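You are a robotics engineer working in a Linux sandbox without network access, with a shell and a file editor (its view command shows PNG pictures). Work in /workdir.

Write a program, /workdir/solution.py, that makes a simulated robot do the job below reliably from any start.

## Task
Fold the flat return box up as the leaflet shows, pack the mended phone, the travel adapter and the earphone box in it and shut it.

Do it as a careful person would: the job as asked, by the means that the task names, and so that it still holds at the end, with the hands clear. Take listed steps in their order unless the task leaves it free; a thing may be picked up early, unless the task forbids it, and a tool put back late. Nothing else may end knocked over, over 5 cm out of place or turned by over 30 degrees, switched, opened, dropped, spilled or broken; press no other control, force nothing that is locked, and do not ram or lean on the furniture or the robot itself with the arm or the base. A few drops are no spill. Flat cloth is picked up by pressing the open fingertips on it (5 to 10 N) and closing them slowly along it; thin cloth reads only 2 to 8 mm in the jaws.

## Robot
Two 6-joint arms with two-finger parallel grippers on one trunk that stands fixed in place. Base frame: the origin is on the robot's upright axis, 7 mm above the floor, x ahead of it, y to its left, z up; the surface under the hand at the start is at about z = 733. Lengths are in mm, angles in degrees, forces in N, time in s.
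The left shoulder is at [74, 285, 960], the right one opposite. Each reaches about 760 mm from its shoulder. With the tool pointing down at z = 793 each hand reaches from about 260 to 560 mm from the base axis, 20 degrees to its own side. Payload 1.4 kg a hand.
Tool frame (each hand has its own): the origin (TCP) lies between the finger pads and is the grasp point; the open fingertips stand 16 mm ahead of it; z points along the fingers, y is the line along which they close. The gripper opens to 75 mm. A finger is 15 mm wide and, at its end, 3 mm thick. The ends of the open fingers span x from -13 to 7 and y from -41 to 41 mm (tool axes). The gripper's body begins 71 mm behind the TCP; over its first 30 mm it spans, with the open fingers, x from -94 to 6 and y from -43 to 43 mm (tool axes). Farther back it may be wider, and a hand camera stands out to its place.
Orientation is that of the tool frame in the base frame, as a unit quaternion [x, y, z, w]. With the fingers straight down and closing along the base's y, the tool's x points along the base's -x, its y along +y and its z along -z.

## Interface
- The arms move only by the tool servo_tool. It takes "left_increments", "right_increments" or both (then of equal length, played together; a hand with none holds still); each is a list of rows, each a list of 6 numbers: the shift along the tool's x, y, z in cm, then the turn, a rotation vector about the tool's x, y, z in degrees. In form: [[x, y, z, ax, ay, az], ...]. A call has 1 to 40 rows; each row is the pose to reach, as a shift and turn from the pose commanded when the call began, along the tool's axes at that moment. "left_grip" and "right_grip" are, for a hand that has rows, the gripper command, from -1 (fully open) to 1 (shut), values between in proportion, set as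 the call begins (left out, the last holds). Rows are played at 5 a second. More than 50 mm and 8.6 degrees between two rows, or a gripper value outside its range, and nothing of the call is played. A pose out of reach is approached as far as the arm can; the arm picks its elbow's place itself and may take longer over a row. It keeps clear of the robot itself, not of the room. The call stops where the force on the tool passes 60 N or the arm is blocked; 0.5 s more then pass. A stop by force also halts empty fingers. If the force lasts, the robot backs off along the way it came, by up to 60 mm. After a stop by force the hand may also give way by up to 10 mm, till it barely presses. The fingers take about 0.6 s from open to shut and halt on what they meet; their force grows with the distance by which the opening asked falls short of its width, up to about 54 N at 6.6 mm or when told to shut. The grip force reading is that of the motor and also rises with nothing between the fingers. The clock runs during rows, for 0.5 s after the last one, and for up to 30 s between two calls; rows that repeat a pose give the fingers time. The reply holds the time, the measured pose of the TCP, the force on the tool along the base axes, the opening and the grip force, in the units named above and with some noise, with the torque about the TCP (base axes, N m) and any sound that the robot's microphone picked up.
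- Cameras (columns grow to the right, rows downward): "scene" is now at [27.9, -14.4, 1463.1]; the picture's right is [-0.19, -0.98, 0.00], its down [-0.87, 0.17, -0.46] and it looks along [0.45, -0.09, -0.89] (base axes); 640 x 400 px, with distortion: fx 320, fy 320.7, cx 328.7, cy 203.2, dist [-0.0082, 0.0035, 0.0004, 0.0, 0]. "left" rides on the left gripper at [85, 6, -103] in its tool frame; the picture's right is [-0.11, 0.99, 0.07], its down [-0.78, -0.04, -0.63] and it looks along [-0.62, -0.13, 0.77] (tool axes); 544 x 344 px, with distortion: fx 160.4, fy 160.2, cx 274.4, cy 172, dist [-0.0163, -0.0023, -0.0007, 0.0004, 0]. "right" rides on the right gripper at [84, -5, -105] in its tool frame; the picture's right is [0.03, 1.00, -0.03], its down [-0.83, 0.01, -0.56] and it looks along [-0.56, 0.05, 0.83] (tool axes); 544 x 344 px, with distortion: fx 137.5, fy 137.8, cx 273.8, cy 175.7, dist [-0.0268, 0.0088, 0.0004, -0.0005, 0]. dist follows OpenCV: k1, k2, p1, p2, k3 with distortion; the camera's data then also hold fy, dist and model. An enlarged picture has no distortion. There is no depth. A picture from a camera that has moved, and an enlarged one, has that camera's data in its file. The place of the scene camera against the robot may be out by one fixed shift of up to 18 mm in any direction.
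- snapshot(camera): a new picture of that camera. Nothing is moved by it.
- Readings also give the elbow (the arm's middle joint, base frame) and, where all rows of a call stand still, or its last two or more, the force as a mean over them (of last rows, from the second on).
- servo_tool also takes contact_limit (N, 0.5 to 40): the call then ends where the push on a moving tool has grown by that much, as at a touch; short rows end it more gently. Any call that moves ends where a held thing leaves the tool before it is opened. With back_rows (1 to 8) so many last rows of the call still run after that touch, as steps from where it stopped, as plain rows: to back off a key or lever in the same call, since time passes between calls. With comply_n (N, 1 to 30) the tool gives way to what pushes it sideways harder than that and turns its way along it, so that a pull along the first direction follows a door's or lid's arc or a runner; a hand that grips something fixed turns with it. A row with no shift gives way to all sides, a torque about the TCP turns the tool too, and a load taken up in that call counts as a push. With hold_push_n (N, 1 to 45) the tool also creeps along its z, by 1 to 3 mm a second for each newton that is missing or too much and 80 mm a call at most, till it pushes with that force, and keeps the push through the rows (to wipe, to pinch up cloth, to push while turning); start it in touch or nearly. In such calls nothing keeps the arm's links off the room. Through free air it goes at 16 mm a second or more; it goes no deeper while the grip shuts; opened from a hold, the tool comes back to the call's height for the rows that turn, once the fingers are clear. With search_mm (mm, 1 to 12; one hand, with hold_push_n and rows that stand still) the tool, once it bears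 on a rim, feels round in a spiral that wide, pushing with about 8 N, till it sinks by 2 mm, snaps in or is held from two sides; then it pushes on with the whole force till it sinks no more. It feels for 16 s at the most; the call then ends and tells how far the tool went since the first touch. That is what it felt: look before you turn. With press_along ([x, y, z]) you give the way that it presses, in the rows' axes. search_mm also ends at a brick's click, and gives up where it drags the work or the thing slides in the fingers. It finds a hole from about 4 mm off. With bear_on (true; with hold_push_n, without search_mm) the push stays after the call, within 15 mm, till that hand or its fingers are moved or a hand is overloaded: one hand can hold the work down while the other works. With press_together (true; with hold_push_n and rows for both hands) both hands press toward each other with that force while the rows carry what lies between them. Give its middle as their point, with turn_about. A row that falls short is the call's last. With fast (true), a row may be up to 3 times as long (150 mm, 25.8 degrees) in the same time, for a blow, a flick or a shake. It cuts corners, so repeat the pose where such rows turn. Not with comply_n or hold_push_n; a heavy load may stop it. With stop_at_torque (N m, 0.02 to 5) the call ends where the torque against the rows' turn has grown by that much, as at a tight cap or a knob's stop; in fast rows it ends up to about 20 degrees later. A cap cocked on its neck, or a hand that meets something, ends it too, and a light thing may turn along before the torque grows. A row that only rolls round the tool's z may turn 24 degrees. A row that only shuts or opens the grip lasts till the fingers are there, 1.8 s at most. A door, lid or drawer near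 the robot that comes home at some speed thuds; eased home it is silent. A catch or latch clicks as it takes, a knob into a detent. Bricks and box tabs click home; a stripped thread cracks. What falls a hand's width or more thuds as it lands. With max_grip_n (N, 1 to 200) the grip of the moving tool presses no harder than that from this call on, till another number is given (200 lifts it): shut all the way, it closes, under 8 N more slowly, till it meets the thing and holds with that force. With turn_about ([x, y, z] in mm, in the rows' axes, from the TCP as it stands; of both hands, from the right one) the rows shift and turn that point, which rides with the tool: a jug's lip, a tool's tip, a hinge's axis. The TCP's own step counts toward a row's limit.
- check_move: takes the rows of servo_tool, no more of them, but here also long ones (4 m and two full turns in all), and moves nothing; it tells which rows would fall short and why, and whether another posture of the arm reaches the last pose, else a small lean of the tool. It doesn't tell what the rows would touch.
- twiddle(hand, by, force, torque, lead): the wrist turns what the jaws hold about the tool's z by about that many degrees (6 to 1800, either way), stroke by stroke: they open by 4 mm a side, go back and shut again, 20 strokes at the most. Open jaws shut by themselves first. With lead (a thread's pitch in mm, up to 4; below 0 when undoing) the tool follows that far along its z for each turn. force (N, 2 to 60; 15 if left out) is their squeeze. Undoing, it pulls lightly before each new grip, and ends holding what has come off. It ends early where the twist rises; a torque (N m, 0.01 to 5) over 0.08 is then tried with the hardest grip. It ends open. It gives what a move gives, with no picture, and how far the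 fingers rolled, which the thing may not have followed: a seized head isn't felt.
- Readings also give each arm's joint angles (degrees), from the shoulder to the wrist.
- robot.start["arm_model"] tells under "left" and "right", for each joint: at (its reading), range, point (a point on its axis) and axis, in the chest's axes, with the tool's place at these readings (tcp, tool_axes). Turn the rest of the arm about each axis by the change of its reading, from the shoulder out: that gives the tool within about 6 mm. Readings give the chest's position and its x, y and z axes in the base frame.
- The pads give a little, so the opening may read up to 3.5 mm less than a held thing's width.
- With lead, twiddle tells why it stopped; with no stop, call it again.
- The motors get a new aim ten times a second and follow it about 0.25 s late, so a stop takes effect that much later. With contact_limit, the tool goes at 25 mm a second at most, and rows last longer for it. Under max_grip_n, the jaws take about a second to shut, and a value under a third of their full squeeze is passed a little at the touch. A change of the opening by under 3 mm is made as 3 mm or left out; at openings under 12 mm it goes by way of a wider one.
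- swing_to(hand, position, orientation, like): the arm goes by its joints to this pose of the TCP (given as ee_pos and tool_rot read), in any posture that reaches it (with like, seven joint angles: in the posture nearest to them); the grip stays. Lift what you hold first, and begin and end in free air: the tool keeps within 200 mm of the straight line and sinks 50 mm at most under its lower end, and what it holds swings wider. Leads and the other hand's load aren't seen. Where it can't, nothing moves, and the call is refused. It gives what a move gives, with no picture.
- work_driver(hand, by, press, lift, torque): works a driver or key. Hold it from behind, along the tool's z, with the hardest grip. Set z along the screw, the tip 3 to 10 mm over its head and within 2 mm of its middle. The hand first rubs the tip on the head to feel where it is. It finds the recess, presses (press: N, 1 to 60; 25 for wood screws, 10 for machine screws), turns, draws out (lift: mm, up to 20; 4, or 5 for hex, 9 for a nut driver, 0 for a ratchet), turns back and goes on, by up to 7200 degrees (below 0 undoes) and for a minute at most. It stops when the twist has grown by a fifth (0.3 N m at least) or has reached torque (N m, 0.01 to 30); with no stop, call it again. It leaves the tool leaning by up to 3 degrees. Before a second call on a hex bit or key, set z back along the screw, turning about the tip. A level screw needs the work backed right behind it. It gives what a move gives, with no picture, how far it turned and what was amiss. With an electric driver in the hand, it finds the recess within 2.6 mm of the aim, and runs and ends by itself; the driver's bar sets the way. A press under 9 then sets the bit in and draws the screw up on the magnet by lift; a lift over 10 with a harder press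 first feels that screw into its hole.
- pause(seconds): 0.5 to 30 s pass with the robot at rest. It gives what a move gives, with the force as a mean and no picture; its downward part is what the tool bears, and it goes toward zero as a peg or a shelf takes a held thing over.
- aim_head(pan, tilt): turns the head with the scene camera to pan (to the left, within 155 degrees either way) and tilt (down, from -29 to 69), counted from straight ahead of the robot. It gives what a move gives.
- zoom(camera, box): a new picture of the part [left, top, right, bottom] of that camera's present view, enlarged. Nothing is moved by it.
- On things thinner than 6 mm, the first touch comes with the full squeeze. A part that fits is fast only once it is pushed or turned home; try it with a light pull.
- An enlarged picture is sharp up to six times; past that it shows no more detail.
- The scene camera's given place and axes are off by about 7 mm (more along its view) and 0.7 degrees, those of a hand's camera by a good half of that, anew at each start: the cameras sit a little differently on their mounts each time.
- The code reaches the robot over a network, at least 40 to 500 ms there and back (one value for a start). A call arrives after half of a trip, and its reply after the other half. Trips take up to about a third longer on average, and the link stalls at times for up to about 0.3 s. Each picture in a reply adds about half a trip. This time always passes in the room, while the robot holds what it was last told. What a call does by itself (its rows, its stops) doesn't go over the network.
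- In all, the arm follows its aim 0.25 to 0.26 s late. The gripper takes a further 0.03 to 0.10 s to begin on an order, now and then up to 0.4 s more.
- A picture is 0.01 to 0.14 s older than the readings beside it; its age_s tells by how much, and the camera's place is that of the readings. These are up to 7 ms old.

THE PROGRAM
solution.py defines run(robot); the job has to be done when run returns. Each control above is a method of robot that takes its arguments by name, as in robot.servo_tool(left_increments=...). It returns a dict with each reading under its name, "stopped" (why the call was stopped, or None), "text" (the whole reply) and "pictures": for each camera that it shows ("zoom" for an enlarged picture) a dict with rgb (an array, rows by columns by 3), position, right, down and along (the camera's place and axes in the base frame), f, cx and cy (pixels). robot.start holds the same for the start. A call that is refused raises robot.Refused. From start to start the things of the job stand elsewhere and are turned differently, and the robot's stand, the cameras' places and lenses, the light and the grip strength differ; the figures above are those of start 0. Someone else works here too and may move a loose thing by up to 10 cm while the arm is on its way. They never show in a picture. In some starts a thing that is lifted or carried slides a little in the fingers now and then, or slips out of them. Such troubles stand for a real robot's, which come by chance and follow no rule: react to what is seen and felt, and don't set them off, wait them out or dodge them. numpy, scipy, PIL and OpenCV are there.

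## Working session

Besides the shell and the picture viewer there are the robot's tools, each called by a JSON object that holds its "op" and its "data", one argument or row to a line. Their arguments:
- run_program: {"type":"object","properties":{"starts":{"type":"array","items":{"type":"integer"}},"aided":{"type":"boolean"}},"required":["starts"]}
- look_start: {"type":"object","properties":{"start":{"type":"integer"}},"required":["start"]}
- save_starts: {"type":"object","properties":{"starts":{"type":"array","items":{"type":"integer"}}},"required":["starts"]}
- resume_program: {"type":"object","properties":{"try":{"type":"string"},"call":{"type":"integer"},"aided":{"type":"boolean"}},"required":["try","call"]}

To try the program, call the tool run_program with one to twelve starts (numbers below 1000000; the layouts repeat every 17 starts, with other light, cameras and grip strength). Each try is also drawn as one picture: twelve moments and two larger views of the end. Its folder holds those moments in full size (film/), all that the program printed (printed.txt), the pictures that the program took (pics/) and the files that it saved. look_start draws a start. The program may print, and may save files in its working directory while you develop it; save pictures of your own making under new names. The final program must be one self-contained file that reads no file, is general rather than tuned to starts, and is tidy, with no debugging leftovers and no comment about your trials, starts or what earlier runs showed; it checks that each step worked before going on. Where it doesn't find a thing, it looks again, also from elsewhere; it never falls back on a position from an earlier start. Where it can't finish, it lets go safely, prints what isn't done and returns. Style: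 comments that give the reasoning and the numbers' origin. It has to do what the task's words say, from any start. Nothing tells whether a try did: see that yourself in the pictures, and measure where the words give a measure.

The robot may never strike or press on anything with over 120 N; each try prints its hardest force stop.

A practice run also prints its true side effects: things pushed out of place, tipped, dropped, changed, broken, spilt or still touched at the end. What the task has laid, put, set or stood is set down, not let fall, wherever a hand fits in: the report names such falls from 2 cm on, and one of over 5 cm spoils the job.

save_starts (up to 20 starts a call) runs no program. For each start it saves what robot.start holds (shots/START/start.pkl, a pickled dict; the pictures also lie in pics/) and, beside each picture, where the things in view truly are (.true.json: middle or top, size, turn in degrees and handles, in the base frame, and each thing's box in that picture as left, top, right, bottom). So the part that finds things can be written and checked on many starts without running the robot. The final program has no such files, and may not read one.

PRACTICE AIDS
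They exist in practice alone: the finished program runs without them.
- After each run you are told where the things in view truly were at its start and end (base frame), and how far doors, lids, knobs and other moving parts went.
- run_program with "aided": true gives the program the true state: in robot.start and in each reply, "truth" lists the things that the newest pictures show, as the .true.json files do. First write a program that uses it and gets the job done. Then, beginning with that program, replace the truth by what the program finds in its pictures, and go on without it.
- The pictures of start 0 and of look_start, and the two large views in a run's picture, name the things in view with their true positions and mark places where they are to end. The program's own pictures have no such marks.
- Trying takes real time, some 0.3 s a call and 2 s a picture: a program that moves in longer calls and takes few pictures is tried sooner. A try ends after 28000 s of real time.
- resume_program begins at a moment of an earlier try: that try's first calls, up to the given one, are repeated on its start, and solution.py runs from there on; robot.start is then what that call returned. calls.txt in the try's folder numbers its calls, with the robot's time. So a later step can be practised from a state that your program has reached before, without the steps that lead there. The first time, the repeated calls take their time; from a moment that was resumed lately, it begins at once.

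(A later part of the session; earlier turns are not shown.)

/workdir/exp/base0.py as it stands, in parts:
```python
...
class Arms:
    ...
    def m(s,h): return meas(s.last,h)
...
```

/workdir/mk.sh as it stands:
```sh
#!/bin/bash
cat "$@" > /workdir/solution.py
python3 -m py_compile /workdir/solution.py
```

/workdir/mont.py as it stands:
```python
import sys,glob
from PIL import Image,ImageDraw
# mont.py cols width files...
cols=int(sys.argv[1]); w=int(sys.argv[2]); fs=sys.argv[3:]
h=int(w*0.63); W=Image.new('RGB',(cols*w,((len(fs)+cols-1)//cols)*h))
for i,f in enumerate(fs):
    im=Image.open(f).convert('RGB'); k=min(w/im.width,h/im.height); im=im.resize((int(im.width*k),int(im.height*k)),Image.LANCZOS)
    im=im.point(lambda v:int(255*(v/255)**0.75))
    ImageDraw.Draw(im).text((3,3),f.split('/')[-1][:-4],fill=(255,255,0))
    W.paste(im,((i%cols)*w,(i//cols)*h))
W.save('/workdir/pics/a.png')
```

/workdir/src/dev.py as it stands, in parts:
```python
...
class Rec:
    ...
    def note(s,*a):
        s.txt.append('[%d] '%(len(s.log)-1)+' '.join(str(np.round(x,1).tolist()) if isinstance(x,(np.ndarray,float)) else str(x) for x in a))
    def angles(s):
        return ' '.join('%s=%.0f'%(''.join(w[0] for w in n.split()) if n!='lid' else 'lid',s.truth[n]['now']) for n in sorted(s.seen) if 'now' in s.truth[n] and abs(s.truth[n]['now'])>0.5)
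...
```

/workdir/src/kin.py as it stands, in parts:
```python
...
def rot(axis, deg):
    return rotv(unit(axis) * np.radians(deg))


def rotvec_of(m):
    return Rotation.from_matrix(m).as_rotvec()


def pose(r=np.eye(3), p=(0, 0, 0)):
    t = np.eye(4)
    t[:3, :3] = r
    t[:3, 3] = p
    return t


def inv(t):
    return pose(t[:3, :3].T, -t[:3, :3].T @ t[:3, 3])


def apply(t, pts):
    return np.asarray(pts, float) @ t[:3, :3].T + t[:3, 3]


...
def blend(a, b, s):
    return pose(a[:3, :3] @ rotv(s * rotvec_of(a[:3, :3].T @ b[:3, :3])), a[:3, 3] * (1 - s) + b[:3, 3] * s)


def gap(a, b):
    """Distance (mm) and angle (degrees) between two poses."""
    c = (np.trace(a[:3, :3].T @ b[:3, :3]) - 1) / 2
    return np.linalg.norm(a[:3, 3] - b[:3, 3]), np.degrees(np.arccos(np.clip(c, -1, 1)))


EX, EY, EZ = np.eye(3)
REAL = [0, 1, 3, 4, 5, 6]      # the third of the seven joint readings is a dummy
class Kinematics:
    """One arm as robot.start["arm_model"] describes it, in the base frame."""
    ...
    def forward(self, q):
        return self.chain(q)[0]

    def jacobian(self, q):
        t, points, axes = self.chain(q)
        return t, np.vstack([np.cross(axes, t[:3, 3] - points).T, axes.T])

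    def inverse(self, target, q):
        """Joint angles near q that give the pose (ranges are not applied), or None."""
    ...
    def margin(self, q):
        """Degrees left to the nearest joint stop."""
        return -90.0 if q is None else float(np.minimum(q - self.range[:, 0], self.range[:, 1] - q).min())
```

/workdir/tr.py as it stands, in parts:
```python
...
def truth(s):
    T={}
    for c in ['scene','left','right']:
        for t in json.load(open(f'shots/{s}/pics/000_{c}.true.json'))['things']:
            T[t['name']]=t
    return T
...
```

View /workdir/pics/a.png

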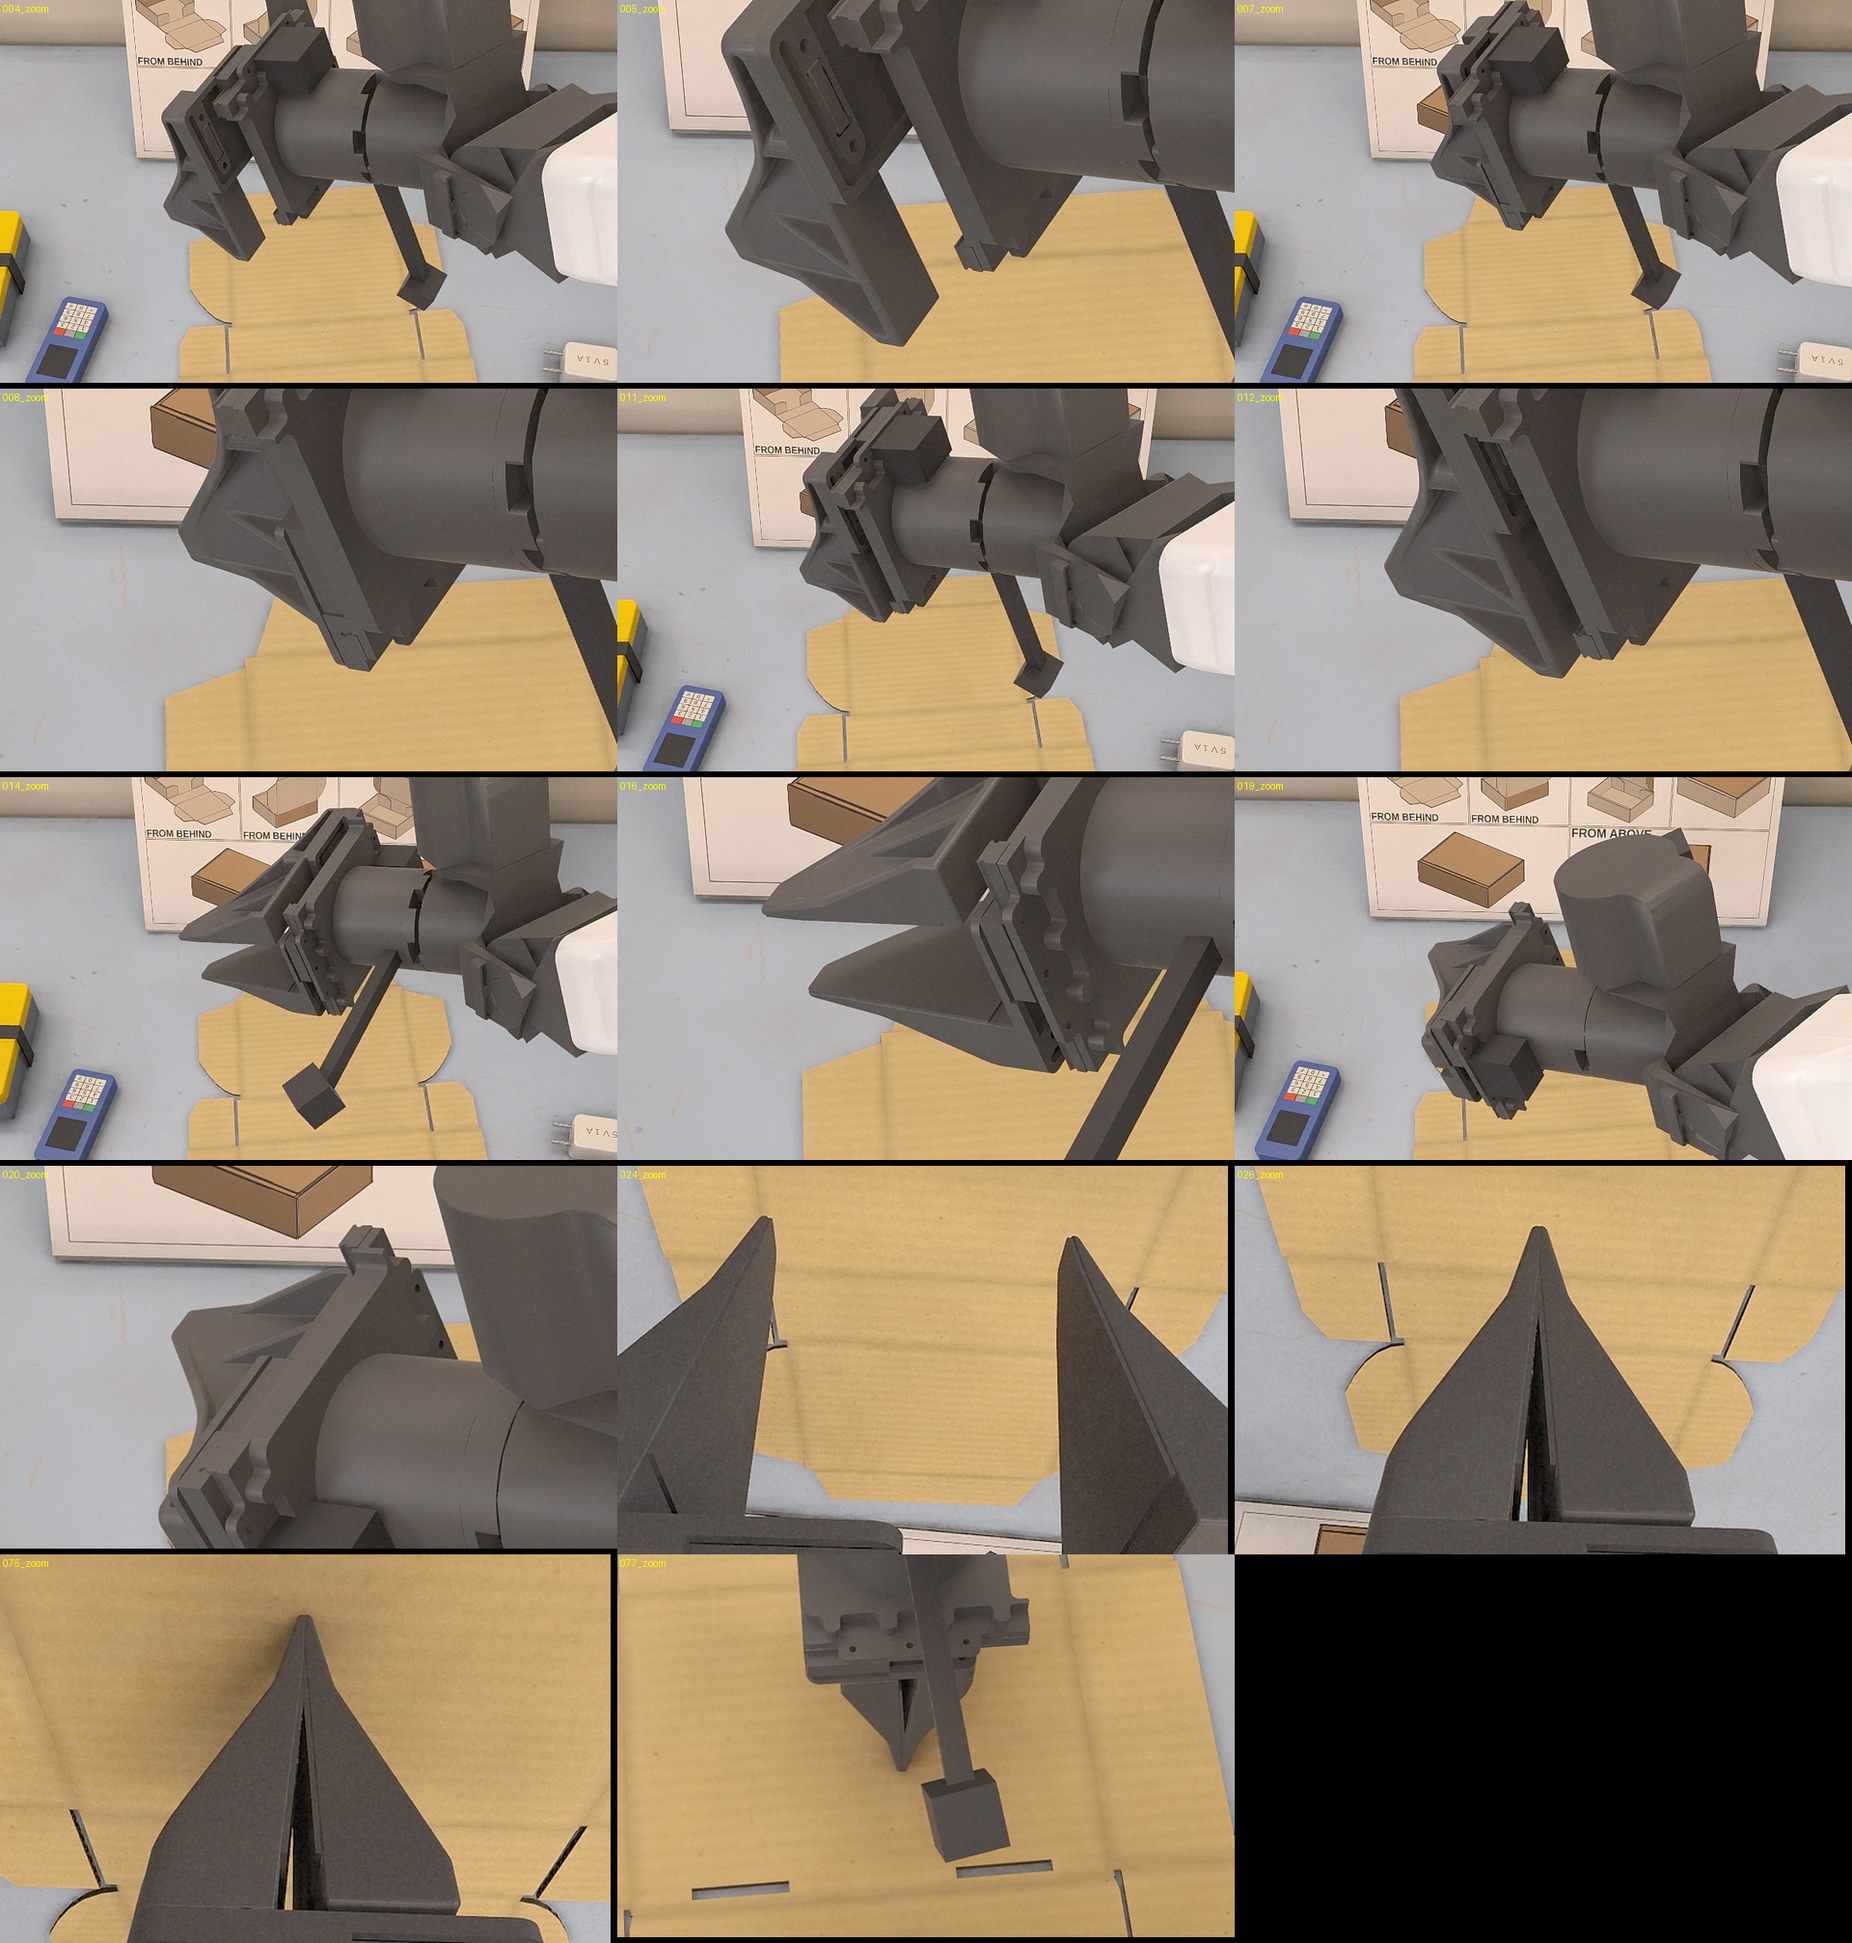

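```bash
cd /workdir; cat > an1.py <<'E'
import sys,pickle; sys.path.insert(0,'src')
from kin import *
np.set_printoptions(precision=2,suppress=True,linewidth=200)
L=pickle.load(open(sys.argv[1]+'/log.pkl','rb'))
s=L[0][2]; h='right'
K=Kinematics(s['arm_model'][h],np.array([0,0,960.]))
pq=K.at
for i,(n,k,r,tag) in enumerate(L):
    if 'cmd' in k and (i<23 or i%3==0 or i>53):
        q=np.array(r[h+'_joint angles'])[REAL]; qc=K.inverse(k['cmd'][h],q)
        print(i,'fk',K.forward(q)[:3,3]-r[h+'_ee_pos'],'dq',q-pq,'e',qc-q)
    if 'cmd' in k: pq=np.array(r[h+'_joint angles'])[REAL]
for i in (1,2,17,18,19,20,21,22,23): print(i,L[i][0],len(L[i][2]['truth']))
E
python3 an1.py runs/003_start4
```

```text
1 fk [-0.05 -0.14 -0.05] dq [  3.77  15.8   -3.59 -11.9    0.17   3.76] e [ 0.35  0.85 -1.04 -0.4   0.4   0.36]
2 fk [-0.27  0.22 -0.24] dq [ 18.9 -11.9  19.3 -76.6 -23.  -23.8] e [ 0.37  1.09  0.85 -1.33 -0.67 -0.56]
5 fk [-0.08 -0.08 -0.48] dq [ 0.   0.   0.1 -0.3  0.  -0.2] e [ 0.37  1.09  0.75 -1.03 -0.67 -0.36]
8 fk [-0.08 -0.18 -0.48] dq [0. 0. 0. 0. 0. 0.] e [ 0.37  1.09  0.75 -1.03 -0.67 -0.36]
11 fk [-0.32  0.23  0.1 ] dq [-5.9  4.9  3.5 -7.2 -6.5 86.4] e [-0.44  1.08  0.65 -0.79 -0.37  0.34]
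14 fk [-0.19 -0.37 -0.07] dq [  11.2   -5.8   10.7   -5.1   10.3 -174.3] e [ 0.43 -0.95  0.49 -0.51  0.51 -0.34]
17 fk [-0.48  0.11 -0.67] dq [ -6.9  33.7 -48.9  82.4  20.1 128.6] e [-0.3   1.06 -1.04  0.58 -0.5   0.31]
20 fk [-0.34  0.54 -0.8 ] dq [ 0.   0.  -0.3  0.2 -0.1  0. ] e [-0.3   1.07 -0.75  0.39 -0.4   0.31]
22 fk [ 0.16  0.1  -0.37] dq [-0.1  0.  -0.1  0.1  0.   0. ] e [-0.33  1.49 -1.4   0.62 -0.4   0.17]
24 fk [0.31 0.11 0.3 ] dq [-0.1  0.5 -0.9  0.2  0.   0. ] e [-0.5   1.56 -1.34  0.98 -0.4  -0.09]
27 fk [0.24 0.11 0.25] dq [ 0.   0.  -0.1  0.4 -0.1 -0.2] e [-0.27  1.3  -0.83  0.64 -0.4  -0.26]
30 fk [-0.31  0.23  0.01] dq [ 0.1 -0.1  1.4 -0.3  0.   0.1] e [ 0.04 -0.45  0.48 -0.42 -0.4   0.15]
33 fk [0.24 0.04 0.36] dq [0.3 0.  0.  0.  0.  0.2] e [ 0.43 -1.   -0.4   0.1  -0.4   0.53]
36 fk [-0.17  0.34 -0.52] dq [ 1.1  0.1 -2.8  0.8 -0.1  1. ] e [ 0.3   1.09 -1.06  0.98 -0.3   0.6 ]
39 fk [0.28 0.02 0.16] dq [-0.2  0.   0.   0.   0.   0. ] e [-0.02  0.3   0.52 -0.02 -0.3  -0.12]
42 fk [-0.55  0.39  0.19] dq [ 0.   0.   0.  -0.2  0.  -0.2] e [-0.3  -1.65  0.08  0.07 -0.3  -0.39]
45 fk [-0.51  0.35 -0.58] dq [ 0.  -0.3  0.   0.6  0.   0. ] e [-0.3  -1.57 -1.04  0.81 -0.3  -0.39]
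48 fk [-0.12  0.66  0.3 ] dq [0. 0. 0. 0. 0. 0.] e [-0.3  -1.25 -0.53 -0.01 -0.3  -0.29]
51 fk [-0.52  0.15  0.25] dq [ 0.   0.   1.1 -1.6  0.   0. ] e [-0.3  -0.44  0.55 -0.71 -0.3  -0.3 ]
54 fk [ 0.02 -0.21  0.3 ] dq [  0.1   7.6   7.8 -17.3   0.    0. ] e [-0.4   3.37  0.98 -3.04 -0.3  -0.29]
55 fk [-0.12 -0.07 -0.36] dq [ 0.   0.1  0.  -0.1  0.   0. ] e [-0.    0.39 -0.08 -0.22 -0.07 -0.01]
56 fk [ 0.08 -0.37 -0.26] dq [0. 0. 0. 0. 0. 0.] e [-0.    0.73  0.02 -0.66 -0.07 -0.01]
57 fk [-0.02 -0.17 -0.16] dq [0. 0. 0. 0. 0. 0.] e [-0.    1.08  0.11 -1.1  -0.07 -0.01]
58 fk [-0.25  0.13  0.04] dq [0.1 0.  0.  0.  0.  0. ] e [-0.1   1.44  0.19 -1.54 -0.07 -0.01]
59 fk [ 0.18 -0.37  0.04] dq [-0.1  0.   0.   0.   0.   0. ] e [-0.    1.8   0.26 -1.97 -0.07 -0.01]
60 fk [0.31 0.23 0.19] dq [ 0.1  0.   0.  -0.1  0.   0.1] e [-0.1   2.16  0.33 -2.3  -0.07 -0.11]
64 fk [-0.02 -0.11 -0.1 ] dq [-0.2 -7.2 -6.6 15.   0.  -0.2] e [-0.3  -0.93 -0.65  1.79 -0.3  -0.19]
1 servo_tool 16
2 servo_tool 16
17 servo_tool 16
18 snapshot 16
19 zoom 16
20 servo_tool 16
21 zoom 16
22 servo_tool 16
23 servo_tool 16
```

```bash
cd /workdir; cat > an1.py <<'E'
import sys,pickle; sys.path.insert(0,'src')
from kin import *
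np.set_printoptions(precision=2,suppress=True,linewidth=200)
L=pickle.load(open(sys.argv[1]+'/log.pkl','rb'))
s=L[0][2]; h='right'
K=Kinematics(s['arm_model'][h],np.array([0,0,960.]))
E=[];T=[]
for i,(n,k,r,tag) in enumerate(L):
    if 'cmd' in k and i<54:
        q=np.array(r[h+'_joint angles'])[REAL]; qc=K.inverse(k['cmd'][h],q)
        J=K.jacobian(q)[1]; tau=J[:3].T@np.array(r[h+'_force'])/1000+J[3:].T@np.array(r[h+'_moment'])
        E.append(np.radians(qc-q));T.append(tau)
E=np.array(E);T=np.array(T)
for j in range(6):
    print(j,np.polyfit(E[:,j],T[:,j],1),np.corrcoef(E[:,j],T[:,j])[0,1])
print([t['name'] for t in L[20][2]['truth']])
E
python3 an1.py runs/003_start4
```

```text
0 [-14.16  -0.  ] -0.34329743857967987
1 [1.5  0.09] 0.12120353488137747
2 [-24.99  -0.1 ] -0.7275347216945368
3 [17.48 -0.04] 0.5193869457566712
4 [7.69 0.06] 0.3039265316283126
5 [-4.64 -0.  ] -0.5532792778442189
['flat return box', 'mended phone', 'flat return box inside', 'travel adapter', 'earphone box', 'flat return box front wall', 'flat return box right side', 'flat return box wall top', 'flat return box back wall', 'flat return box right front ear', 'flat return box inner wall', 'flat return box left side', 'flat return box right back ear', 'flat return box left front ear', 'blue charging lead', 'flat return box left back ear']
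```

```bash
cd /workdir; cat > exp/base1.py <<'E'

def meas(r,h): return pose(Rotation.from_quat(r[h+'_tool_rot']).as_matrix(), r[h+'_ee_pos'])
DOWN=np.diag([-1.,1,-1])
FRIC=np.array([.35,1.05,.9,.55,.4,.33])
KP=np.array([80,80,80,10,10,10.])
class Arm:
    def __init__(s,h,start,model):
        s.h=h; s.K=Kinematics(model[h],np.array([0,0,960.])); s.read(start)
        s.cmd=s.m.copy(); s.des=s.m.copy(); s.qd=s.q.copy(); s.s=np.zeros(6); s.F=np.zeros(3)
    def read(s,r):
        s.m=meas(r,s.h); q=np.array(r[s.h+'_joint angles'])[REAL]; s.q=s.K.inverse(s.m,q); s.f=r[s.h+'_force']; s.w=r[s.h+'_width']
    def rows(s,P,F=None):
        out=[]; F0=s.F; F=F0 if F is None else np.array(F,float)
        for i,t in enumerate(P):
            q=s.K.inverse(t,s.qd)
            if s.K.margin(q)<1: raise Exception('unreachable %s %s'%(s.h,q))
            s.s=np.clip(s.s+(q-s.qd)/0.15,-1,1); s.qd=q; s.des=t
            s.F=F0+(F-F0)*min(1,(i+1)/max(1,min(4,len(P))))
            J=s.K.jacobian(q)[1]
            out.append(s.K.forward(q+FRIC*s.s+np.degrees(J[:3].T@s.F/1000/KP)))
        return out
class Arms:
    def __init__(s,robot,model=None):
        s.r=robot; s.last=robot.start; s.a={h:Arm(h,robot.start,model or robot.start['arm_model']) for h in('left','right')}; s.L=s.a['left']; s.R=s.a['right']
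    def go(s,left=None,right=None,step=22,astep=4,hold=0,lg=None,rg=None,lf=None,rf=None,**kw):
        P={}
        for h,w in(('left',left),('right',right)):
            if w is None: continue
            if isinstance(w,np.ndarray): w=[w]
            a=s.a[h].des; rows=[]
            for b in w:
                d,an=gap(a,b); n=max(1,int(np.ceil(max(d/step,an/astep))))
                rows+=[blend(a,b,(i+1)/n) for i in range(n)]; a=b
            P[h]=rows
        n=max(len(v) for v in P.values())+hold
        for h in P: P[h]=s.a[h].rows(P[h]+[P[h][-1]]*(n-len(P[h])),lf if h=='left' else rf)
        for i in range(0,n,40):
            k=dict(kw)
            for h in P:
                rel=[inv(s.a[h].cmd)@t for t in P[h][i:i+40]]
                k[h+'_increments']=[np.r_[t[:3,3]/10,np.degrees(rotvec_of(t[:3,:3]))].tolist() for t in rel]
                g=lg if h=='left' else rg
                if g is not None: k[h+'_grip']=1-2*g/75
            s.last=s.r.servo_tool(**k)
            for h in P: s.a[h].cmd=P[h][i:i+40][-1]
            for a in s.a.values(): a.read(s.last)
            s.r.log[-1][1]['cmd']={h:a.cmd.copy() for h,a in s.a.items()}
            bad=[x for x in s.last if 'out of reach' in x]
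            if bad: s.r.note('REACH',bad,s.last[bad[0]])
            if s.last['stopped']:
                s.r.note('STOP',s.last['stopped'])
                for h in P: s.a[h].cmd=s.a[h].m
                break
        return s.last
    def show(s,h,tag=''):
        a=s.a[h]; m=a.m; c=a.des; b=s.r.truth['box']
        s.r.note(tag,h[0],'p',m[:3,3],'e',m[:3,3]-c[:3,3],'F',a.f,'w',a.w,s.r.angles(),[int(v) for v in b['centre']+[b['yaw'],b['tilt']]],s.last.get('sound',''))
def proj(cam,P):
    d=np.asarray(P,float)-cam['position']; z=d@cam['along']
    return np.stack([d@cam['right']/z*cam['f']+cam['cx'],d@cam['down']/z*cam.get('fy',cam['f'])+cam['cy']],-1)
def zoom_at(robot,name,cam,P,half):
    u,v=proj(cam,P); w=half*cam['f']/((np.asarray(P)-cam['position'])@cam['along']); h=w*0.625
    W,H=(640,400) if name=='scene' else (544,344)
    return robot.zoom(camera=name,box=[int(max(0,u-w)),int(max(0,v-h)),int(min(W,u+w)),int(min(H,v+h))])['pictures']['zoom']
def boxT(robot):
    b=robot.truth['box']; return pose(rot(EZ,b['yaw']+90),np.array(b['centre'])-[0,0,1.5])
def tip(B,R,p,t=(0,0,16)):
    return B@pose(R,np.array(p,float)-R@np.array(t,float))
E
cat > exp/e2.py <<'E'

def main(robot):
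    A=Arms(robot); sc=robot.start['pictures']['scene']; B=boxT(robot)
    RL=rot(EX,-25)@DOWN; RR=rot(EX,35)@DOWN
    def pic():
        robot.zoom(camera='right',box=[170,70,380,203]); zoom_at(robot,'scene',sc,apply(B,(0,-60,20)),190)
    A.go(left=tip(B,RL,(0,50,40)),right=tip(B,RR,(0,-160,60)),lg=0,rg=0,hold=1);A.show('left');A.show('right')
    A.go(left=tip(B,RL,(0,50,0)),right=tip(B,RR,(0,-160,-3)),step=8,hold=1);A.show('left');A.show('right')
    A.go(left=A.L.des,lf=(0,0,-12),hold=4);A.show('left')
    pic()
    for y in (-150,-144,-140,-136,-132):
        A.go(right=tip(B,RR,(0,y,-3)),step=3);A.show('right',y)
    pic()
    for a in (5,10,15,20,30,40,50,60,70,80,90):
        r=41
        A.go(right=tip(B,RR,(0,-91.5-r*np.cos(np.radians(a)),r*np.sin(np.radians(a)))),step=3);A.show('right',a)
        if a in(20,50,90): pic()
    A.go(right=tip(B,RR,(0,-150,70)),step=6);A.show('right','rel')
    A.last=robot.pause(seconds=5);A.show('right','rel')
    pic()
E
./mk.sh src/kin.py src/dev.py exp/base1.py exp/e2.py
```

```text
(no output)
```

{"op": "run_program", "data": {
  "starts": [4],
  "aided": true
}}

```text
start 4: the program ran to its end; ended at 44 s after 33 calls; force stops 0; side effects: pb box is still touched; picture: runs/004_start4/film.png
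truly, at the start (base frame, mm): flat return box middle [418.0, -38.0, 739.0], turned -88.0 degrees; mended phone middle [517.0, 209.0, 746.0], turned -16.0 degrees; flat return box inside top [419.0, -38.0, 741.0], turned -88.0 degrees; travel adapter middle [469.0, -274.0, 749.0], turned 77.0 degrees; earphone box middle [380.0, -263.0, 748.0], turned -22.0 degrees; flat return box left front ear middle [316.0, 74.0, 739.0], turned to -0.0 degrees (shut 90.0, open 0.0); flat return box inner wall middle [266.0, -43.0, 739.0], turned to -0.0 degrees (shut 90.0, open 0.0); flat return box right front ear middle [324.0, -157.0, 739.0], turned to -0.0 degrees (shut 90.0, open 0.0); flat return box wall top middle [294.0, -42.0, 739.0], turned to -0.0 degrees (shut 90.0, open 0.0); flat return box front wall middle [322.0, -41.0, 739.0], turned to -0.0 degrees (shut 90.0, open 0.0); flat return box right side middle [422.0, -154.0, 739.0], turned to 0.0 degrees (shut 90.0, open 0.0); flat return box left side middle [414.0, 78.0, 739.0], turned to 0.0 degrees (shut 90.0, open 0.0); flat return box right back ear middle [518.0, -151.0, 739.0], turned to 0.0 degrees (shut 90.0, open 0.0); blue charging lead middle [332.0, 285.0, 740.0]; narrow blue plug middle [436.0, 229.0, 742.0], turned -76.0 degrees; flat return box left back ear middle [509.0, 81.0, 739.0], turned to 0.0 degrees (shut 90.0, open 0.0)
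truly, at the end (base frame, mm): flat return box middle [418.0, -38.0, 739.0], turned -88.0 degrees; mended phone middle [517.0, 209.0, 746.0], turned -16.0 degrees; flat return box inside top [420.0, -38.0, 741.0], turned -88.0 degrees; travel adapter middle [469.0, -274.0, 749.0], turned 77.0 degrees; earphone box middle [380.0, -263.0, 748.0], turned -22.0 degrees; flat return box left side middle [414.0, 78.0, 739.0], turned to 0.0 degrees (shut 90.0, open 0.0); flat return box right side middle [422.0, -154.0, 739.0], turned to 0.0 degrees (shut 90.0, open 0.0); flat return box front wall middle [322.0, -41.0, 739.0], turned to 0.0 degrees (shut 90.0, open 0.0); flat return box left front ear middle [316.0, 75.0, 739.0], turned to 0.0 degrees (shut 90.0, open 0.0); flat return box back wall middle [514.0, -35.0, 739.0], turned to 0.0 degrees (shut 90.0, open 0.0); flat return box left back ear middle [509.0, 81.0, 739.0], turned to 0.0 degrees (shut 90.0, open 0.0); flat return box right front ear middle [325.0, -157.0, 739.0], turned to 0.0 degrees (shut 90.0, open 0.0); flat return box wall top middle [294.0, -42.0, 739.0], turned to -0.0 degrees (shut 90.0, open 0.0); flat return box right back ear middle [518.0, -150.0, 739.0], turned to 0.0 degrees (shut 90.0, open 0.0); flat return box inner wall middle [266.0, -43.0, 739.0], turned to -0.0 degrees (shut 90.0, open 0.0); flat return box lid middle [605.0, -31.0, 739.0], turned to -0.0 degrees (shut 90.0, open 0.0)
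truly, parts that move: flat return box left front ear turns from 90 (shut) to 0 (open) degrees: -0 at the start, -0 to -0 on the way, 0 at the end; flat return box inner wall turns from 90 (shut) to 0 (open) degrees: -0 at the start, -0 to -0 on the way, -0 at the end; flat return box right front ear turns from 90 (shut) to 0 (open) degrees: -0 at the start, -0 to -0 on the way, 0 at the end; flat return box wall top turns from 90 (shut) to 0 (open) degrees: -0 at the start, -0 to -0 on the way, -0 at the end; flat return box front wall turns from 90 (shut) to 0 (open) degrees: -0 at the start, -0 to -0 on the way, 0 at the end; flat return box right side turns from 90 (shut) to 0 (open) degrees: 0 at the start, 0 to 0 on the way, 0 at the end; flat return box left side turns from 90 (shut) to 0 (open) degrees: 0 at the start, 0 to 0 on the way, 0 at the end; flat return box right back ear turns from 90 (shut) to 0 (open) degrees: 0 at the start, 0 to 0 on the way, 0 at the end
```

```bash
cd /workdir; d=$(ls -d runs/*|tail -1); cat $d/notes.txt; python3 mont.py 4 420 $d/pics/*zoom.png
```

```text
[1]  l p [415.9, 19.9, 791.7] e [-0.1, 1.2, -0.3] F [-1.4, 0.5, 0.2] w 0.0  [418, -38, 739, -88, 0] 
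[1]  r p [425.0, -208.6, 809.8] e [1.1, -1.5, -0.8] F [-1.9, -0.5, 0.0] w 0.0  [418, -38, 739, -88, 0] 
[2]  l p [415.7, 20.4, 751.9] e [-0.3, 1.7, -0.1] F [0.2, 1.0, 0.9] w 0.0  [418, -38, 739, -88, 0] 
[2]  r p [421.1, -208.0, 752.5] e [-2.8, -0.9, 4.9] F [-0.5, -1.6, 3.2] w 0.0  [418, -38, 739, -88, 0] 
[3]  l p [413.1, 23.8, 744.2] e [-2.9, 5.1, -7.8] F [0.6, 0.2, 13.2] w 0.0  [418, -38, 739, -88, 0] 
[6] -150 r p [420.7, -205.0, 752.9] e [-2.9, -7.9, 5.3] F [0.5, -4.8, 3.2] w 0.0  [418, -38, 739, -88, 0] 
[7] -144 r p [420.9, -204.5, 753.0] e [-2.4, -13.4, 5.4] F [1.5, -5.7, 4.6] w 0.0  [418, -38, 739, -88, 0] 
[8] -140 r p [420.9, -204.0, 753.1] e [-2.3, -16.9, 5.5] F [1.8, -7.1, 5.7] w 0.0  [418, -38, 739, -88, 0] 
[9] -136 r p [420.7, -203.4, 753.3] e [-2.4, -20.3, 5.7] F [1.1, -9.1, 5.8] w 0.0  [418, -38, 739, -88, 0] 
[10] -132 r p [420.6, -203.0, 753.3] e [-2.3, -23.9, 5.7] F [0.0, -9.9, 6.2] w 0.0  [418, -38, 739, -88, 0] 
[13] 5 r p [420.4, -186.1, 753.5] e [-2.5, -6.7, -0.7] F [1.2, -3.1, 2.8] w 0.0  [418, -38, 739, -88, 0] 
[14] 10 r p [420.3, -186.0, 753.8] e [-2.6, -7.0, -3.9] F [2.1, -3.9, 1.4] w 0.0  [418, -38, 739, -88, 0] 
[15] 15 r p [420.1, -186.0, 754.0] e [-2.8, -7.8, -7.2] F [1.0, -3.0, -0.5] w 0.0  [418, -38, 739, -88, 0] 
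[16] 20 r p [418.2, -178.9, 759.9] e [-4.7, -1.8, -4.7] F [0.8, -0.4, -0.2] w 0.0  [418, -38, 739, -88, 0] 
[19] 30 r p [418.0, -176.4, 765.8] e [-4.8, -2.3, -5.3] F [1.1, -0.5, -1.2] w 0.0  [418, -38, 739, -88, 0] 
[20] 40 r p [416.3, -172.1, 770.6] e [-6.3, -2.1, -6.4] F [0.8, -0.1, -1.4] w 0.0  [418, -38, 739, -88, 0] 
[21] 50 r p [416.7, -167.4, 776.7] e [-5.7, -2.4, -5.3] F [0.7, -0.1, -0.9] w 0.0  [418, -38, 739, -88, 0] 
[24] 60 r p [415.8, -162.7, 778.9] e [-6.4, -3.6, -7.2] F [1.2, -0.7, 0.0] w 0.0  [418, -38, 739, -88, 0] 
[25] 70 r p [416.4, -155.1, 783.8] e [-5.6, -2.5, -5.3] F [1.2, -0.1, -1.0] w 0.0  [418, -38, 739, -88, 0] 
[26] 80 r p [415.9, -148.6, 785.3] e [-5.9, -2.9, -5.7] F [-0.1, 0.1, -1.3] w 0.0  [418, -38, 739, -88, 0] 
[27] 90 r p [415.7, -140.7, 785.7] e [-5.8, -2.1, -5.9] F [0.8, -0.1, -0.6] w 0.0  [418, -38, 739, -88, 0] 
[30] rel r p [422.5, -197.7, 817.0] e [-1.1, -0.6, -3.6] F [0.0, 0.5, -0.6] w 0.0  [418, -38, 739, -88, 0] 
[31] rel r p [422.5, -197.7, 817.0] e [-1.1, -0.6, -3.6] F [0.0, 0.5, -0.6] w 0.0  [418, -38, 739, -88, 0] 
```

View /workdir/pics/a.png

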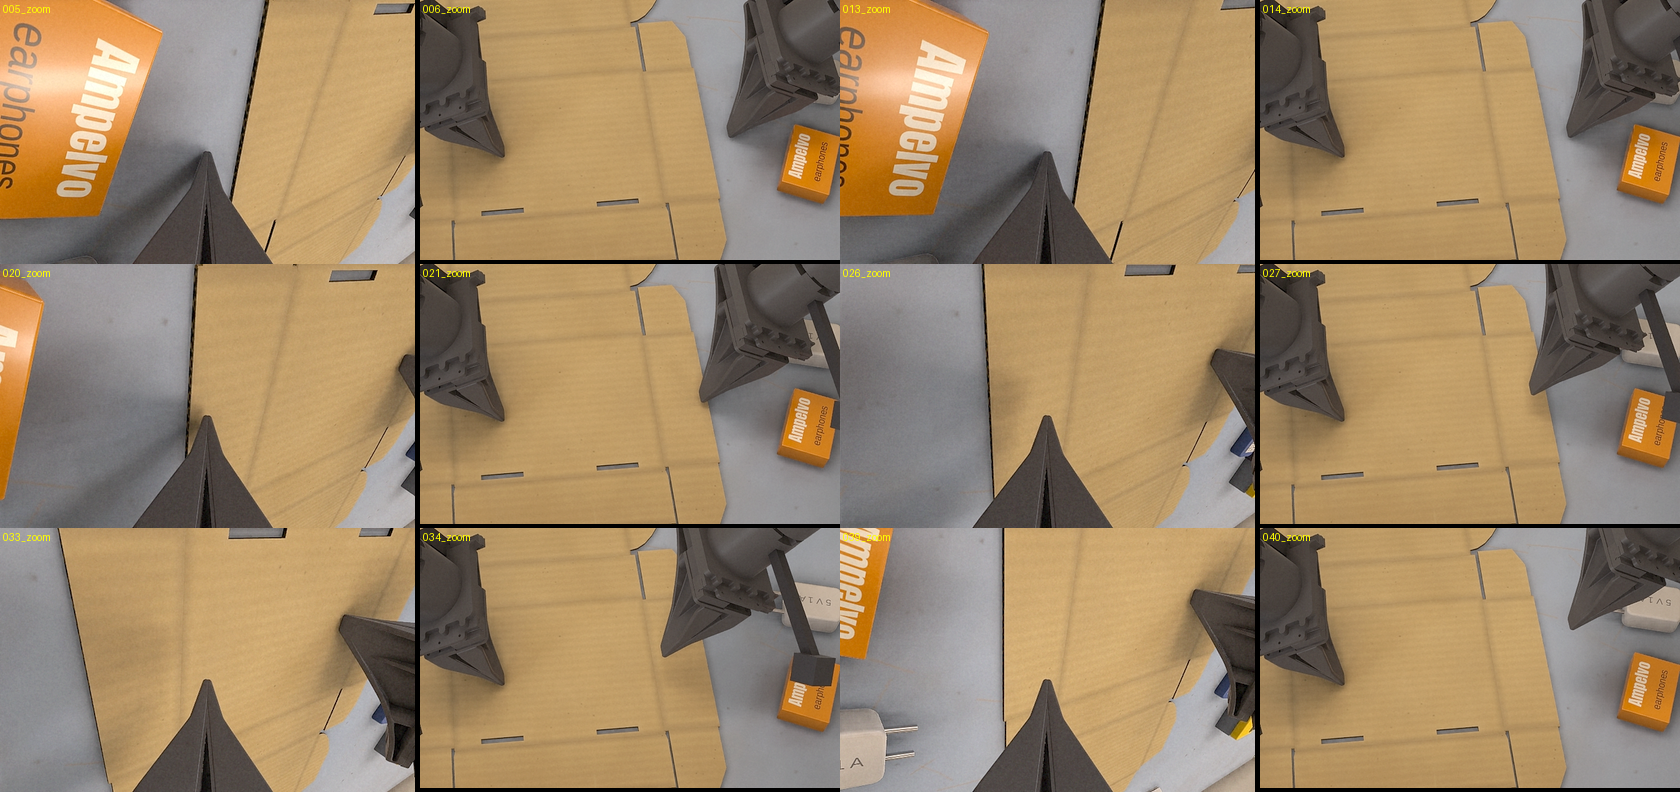

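```bash
cd /workdir; cat > exp/e2.py <<'E'

def main(robot):
    A=Arms(robot); sc=robot.start['pictures']['scene']; B=boxT(robot)
    RL=rot(EX,-30)@DOWN; RR=rot(EX,20)@DOWN
    def pic():
        robot.zoom(camera='right',box=[200,100,350,195]); zoom_at(robot,'scene',sc,apply(B,(0,-60,20)),190)
    A.go(left=tip(B,RL,(0,60,40)),right=tip(B,RR,(0,-148,60)),lg=0,rg=0,hold=1)
    A.go(left=tip(B,RL,(0,60,0)),right=tip(B,RR,(0,-148,-1)),step=8,hold=1);A.show('right')
    A.go(left=A.L.des,lf=(0,0,-12),hold=4)
    pic()
    A.go(right=tip(B,RR,(0,-143,0)),step=2,rf=(0,4,-0.5),hold=2);A.show('right')
    pic()
    for a in (10,20,30,40,50,60,70,80,90):
        r=49; c,s=np.cos(np.radians(a)),np.sin(np.radians(a))
        A.go(right=tip(B,RR,(0,-94-r*c,1+r*s)),step=3,rf=(0,4*c,-4*s*max(0,(50-a)/50)));A.show('right',a)
        if a in(20,50,90): pic()
    A.go(right=tip(B,RR,(0,-150,70)),step=6,rf=(0,0,0));A.show('right','rel')
    A.last=robot.pause(seconds=5);A.show('right','rel')
    pic()
E
./mk.sh src/kin.py src/dev.py exp/base1.py exp/e2.py
```

```text
(no output)
```

{"op": "run_program", "data": {
  "starts": [4],
  "aided": true
}}

```text
start 4: the program ran to its end; ended at 37 s after 27 calls; force stops 0; side effects: pb box is still touched; picture: runs/005_start4/film.png
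truly, at the start (base frame, mm): flat return box middle [418.0, -38.0, 739.0], turned -88.0 degrees; mended phone middle [517.0, 209.0, 746.0], turned -16.0 degrees; flat return box inside top [419.0, -38.0, 741.0], turned -88.0 degrees; travel adapter middle [469.0, -274.0, 749.0], turned 77.0 degrees; earphone box middle [380.0, -263.0, 748.0], turned -22.0 degrees; flat return box left front ear middle [316.0, 74.0, 739.0], turned to -0.0 degrees (shut 90.0, open 0.0); flat return box inner wall middle [266.0, -43.0, 739.0], turned to -0.0 degrees (shut 90.0, open 0.0); flat return box right front ear middle [324.0, -157.0, 739.0], turned to -0.0 degrees (shut 90.0, open 0.0); flat return box wall top middle [294.0, -42.0, 739.0], turned to -0.0 degrees (shut 90.0, open 0.0); flat return box front wall middle [322.0, -41.0, 739.0], turned to -0.0 degrees (shut 90.0, open 0.0); flat return box right side middle [422.0, -154.0, 739.0], turned to 0.0 degrees (shut 90.0, open 0.0); flat return box left side middle [414.0, 78.0, 739.0], turned to 0.0 degrees (shut 90.0, open 0.0); flat return box right back ear middle [518.0, -151.0, 739.0], turned to 0.0 degrees (shut 90.0, open 0.0); blue charging lead middle [332.0, 285.0, 740.0]; narrow blue plug middle [436.0, 229.0, 742.0], turned -76.0 degrees; flat return box left back ear middle [509.0, 81.0, 739.0], turned to 0.0 degrees (shut 90.0, open 0.0)
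truly, at the end (base frame, mm): flat return box middle [418.0, -38.0, 739.0], turned -88.0 degrees; mended phone middle [517.0, 209.0, 746.0], turned -16.0 degrees; flat return box inside top [419.0, -38.0, 741.0], turned -88.0 degrees; travel adapter middle [469.0, -274.0, 749.0], turned 77.0 degrees; earphone box middle [380.0, -263.0, 748.0], turned -22.0 degrees; flat return box left side middle [414.0, 78.0, 739.0], turned to 0.0 degrees (shut 90.0, open 0.0); flat return box right side middle [422.0, -154.0, 739.0], turned to 0.3 degrees (shut 90.0, open 0.0); flat return box left front ear middle [316.0, 74.0, 739.0], turned to 0.0 degrees (shut 90.0, open 0.0); flat return box front wall middle [322.0, -42.0, 739.0], turned to -0.0 degrees (shut 90.0, open 0.0); flat return box left back ear middle [509.0, 81.0, 739.0], turned to 0.0 degrees (shut 90.0, open 0.0); flat return box back wall middle [514.0, -35.0, 739.0], turned to 0.0 degrees (shut 90.0, open 0.0); flat return box right front ear middle [324.0, -157.0, 739.0], turned to 0.0 degrees (shut 90.0, open 0.0); flat return box right back ear middle [518.0, -151.0, 739.0], turned to 0.0 degrees (shut 90.0, open 0.0); flat return box wall top middle [294.0, -42.0, 739.0], turned to 0.0 degrees (shut 90.0, open 0.0); flat return box inner wall middle [266.0, -43.0, 739.0], turned to 0.0 degrees (shut 90.0, open 0.0); flat return box left lid wing middle [604.0, 74.0, 739.0], turned to 0.0 degrees (shut 90.0, open 0.0)
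truly, parts that move: flat return box left front ear turns from 90 (shut) to 0 (open) degrees: -0 at the start, -0 to -0 on the way, 0 at the end; flat return box inner wall turns from 90 (shut) to 0 (open) degrees: -0 at the start, -0 to -0 on the way, 0 at the end; flat return box right front ear turns from 90 (shut) to 0 (open) degrees: -0 at the start, -0 to -0 on the way, 0 at the end; flat return box wall top turns from 90 (shut) to 0 (open) degrees: -0 at the start, -0 to -0 on the way, 0 at the end; flat return box front wall turns from 90 (shut) to 0 (open) degrees: -0 at the start, -0 to -0 on the way, -0 at the end; flat return box right side turns from 90 (shut) to 0 (open) degrees: 0 at the start, 0 to 0.3 on the way, 0.3 at the end; flat return box left side turns from 90 (shut) to 0 (open) degrees: 0 at the start, 0 to 0 on the way, 0 at the end; flat return box right back ear turns from 90 (shut) to 0 (open) degrees: 0 at the start, 0 to 0 on the way, 0 at the end
```

```bash
cd /workdir; d=$(ls -d runs/*|tail -1); cat $d/notes.txt; python3 mont.py 4 420 $d/pics/*zoom.png
```

```text
[2]  r p [420.9, -192.4, 753.5] e [-2.5, -1.0, 2.0] F [0.2, -1.1, 2.7] w 0.0  [418, -38, 739, -88, 0] 
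[6]  r p [422.3, -182.6, 754.5] e [-0.9, 3.8, 2.0] F [-1.2, -3.3, 0.6] w 0.0  [418, -38, 739, -88, 0] 
[9] 10 r p [421.6, -170.4, 761.9] e [-1.6, 15.2, -0.1] F [-0.5, -0.4, -0.8] w 0.0  [418, -38, 739, -88, 0] 
[10] 20 r p [422.6, -169.8, 769.3] e [-0.5, 13.6, -1.0] F [-0.1, -0.1, -0.9] w 0.0  [418, -38, 739, -88, 0] 
[13] 30 r p [422.2, -166.5, 777.5] e [-0.8, 13.3, -0.5] F [0.1, 0.0, -1.6] w 0.0  [418, -38, 739, -88, 0] 
[14] 40 r p [422.0, -163.5, 784.8] e [-0.8, 11.4, -0.2] F [0.1, -0.7, -0.8] w 0.0  [418, -38, 739, -88, 0] 
[15] 50 r p [422.5, -156.9, 792.5] e [-0.1, 12.0, 1.4] F [-0.2, 0.2, -1.3] w 0.0  [418, -38, 739, -88, 0] 
[18] 60 r p [423.2, -152.1, 797.9] e [0.9, 9.8, 1.9] F [0.1, -0.2, -0.9] w 0.0  [418, -38, 739, -88, 0] 
[19] 70 r p [421.3, -148.3, 799.2] e [-0.8, 5.9, -0.4] F [0.4, -0.1, -1.2] w 0.0  [418, -38, 739, -88, 0] 
[20] 80 r p [420.4, -144.0, 800.0] e [-1.4, 1.9, -1.8] F [0.2, 0.2, -0.9] w 0.0  [418, -38, 739, -88, 0] 
[21] 90 r p [420.4, -137.9, 800.6] e [-1.1, -0.5, -1.9] F [-0.2, 0.4, -1.4] w 0.0  [418, -38, 739, -88, 0] 
[24] rel r p [420.2, -194.0, 818.0] e [-3.2, -0.6, -4.5] F [0.2, 0.1, -0.6] w 0.0  [418, -38, 739, -88, 0] 
[25] rel r p [420.2, -194.0, 818.0] e [-3.2, -0.6, -4.5] F [0.2, 0.1, -0.6] w 0.0  [418, -38, 739, -88, 0] 
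```

View /workdir/pics/a.png

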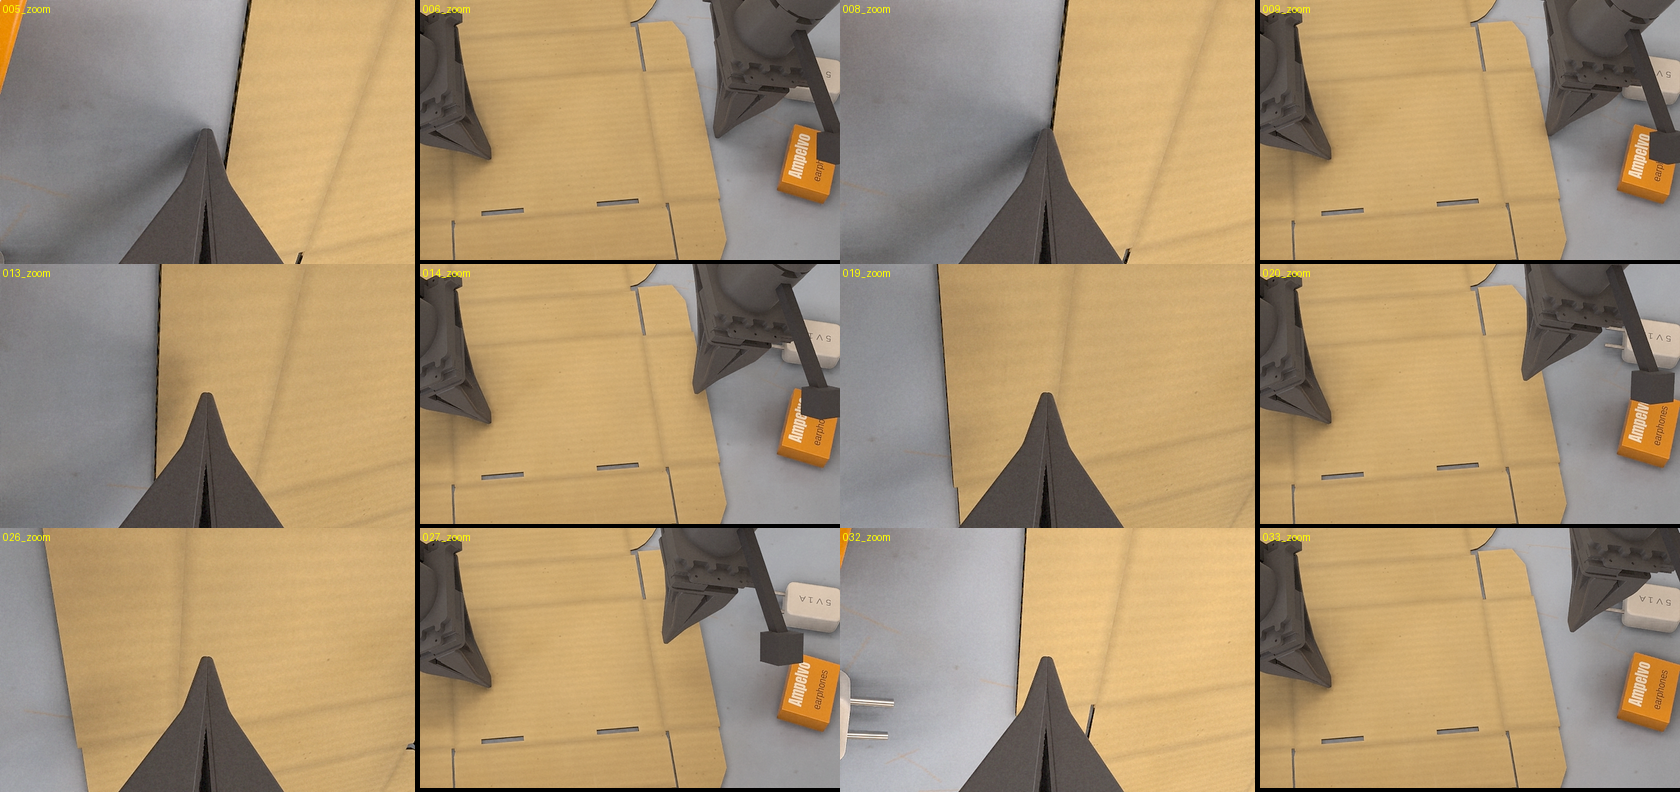

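```bash
cd /workdir; cat > exp/e2.py <<'E'

def main(robot):
    A=Arms(robot); sc=robot.start['pictures']['scene']; B=boxT(robot)
    RR=rot(EX,30)@DOWN
    def pic():
        robot.zoom(camera='left',box=[200,100,350,195])
    A.go(right=tip(B,RR,(0,-20,40)),left=tip(B,rot(EX,-20)@DOWN,(0,148,90)),lg=0,rg=0,hold=1)
    A.go(right=tip(B,RR,(0,-20,0)),step=8)
    A.go(right=A.R.des,rf=(0,0,-25),hold=4);A.show('right')
    robot.snapshot(camera='scene')
    for tilt,F in ((20,8),(45,6),(45,14),(60,8)):
        RL=rot(EX,-tilt)@DOWN
        A.go(left=tip(B,RL,(0,150,40)),lf=(0,0,0))
        A.go(left=tip(B,RL,(0,150,-5)),step=8,hold=1);A.show('left',(tilt,F))
        pic()
        for i in range(3):
            A.go(left=pose(np.eye(3),(0,-2,0))@A.L.m,lf=(0,-3,-1.5),hold=2);A.show('left')
        A.go(left=A.L.des,lf=(0,-F,-1.5),hold=3);A.show('left')
        pic()
        for i in range(7):
            A.go(left=pose(np.eye(3),(0,0,3))@A.L.des);A.show('left')
            if A.L.f[1]<1: break
        pic()
        if robot.truth['left side']['now']>5: break
E
./mk.sh src/kin.py src/dev.py exp/base1.py exp/e2.py
```

```text
(no output)
```

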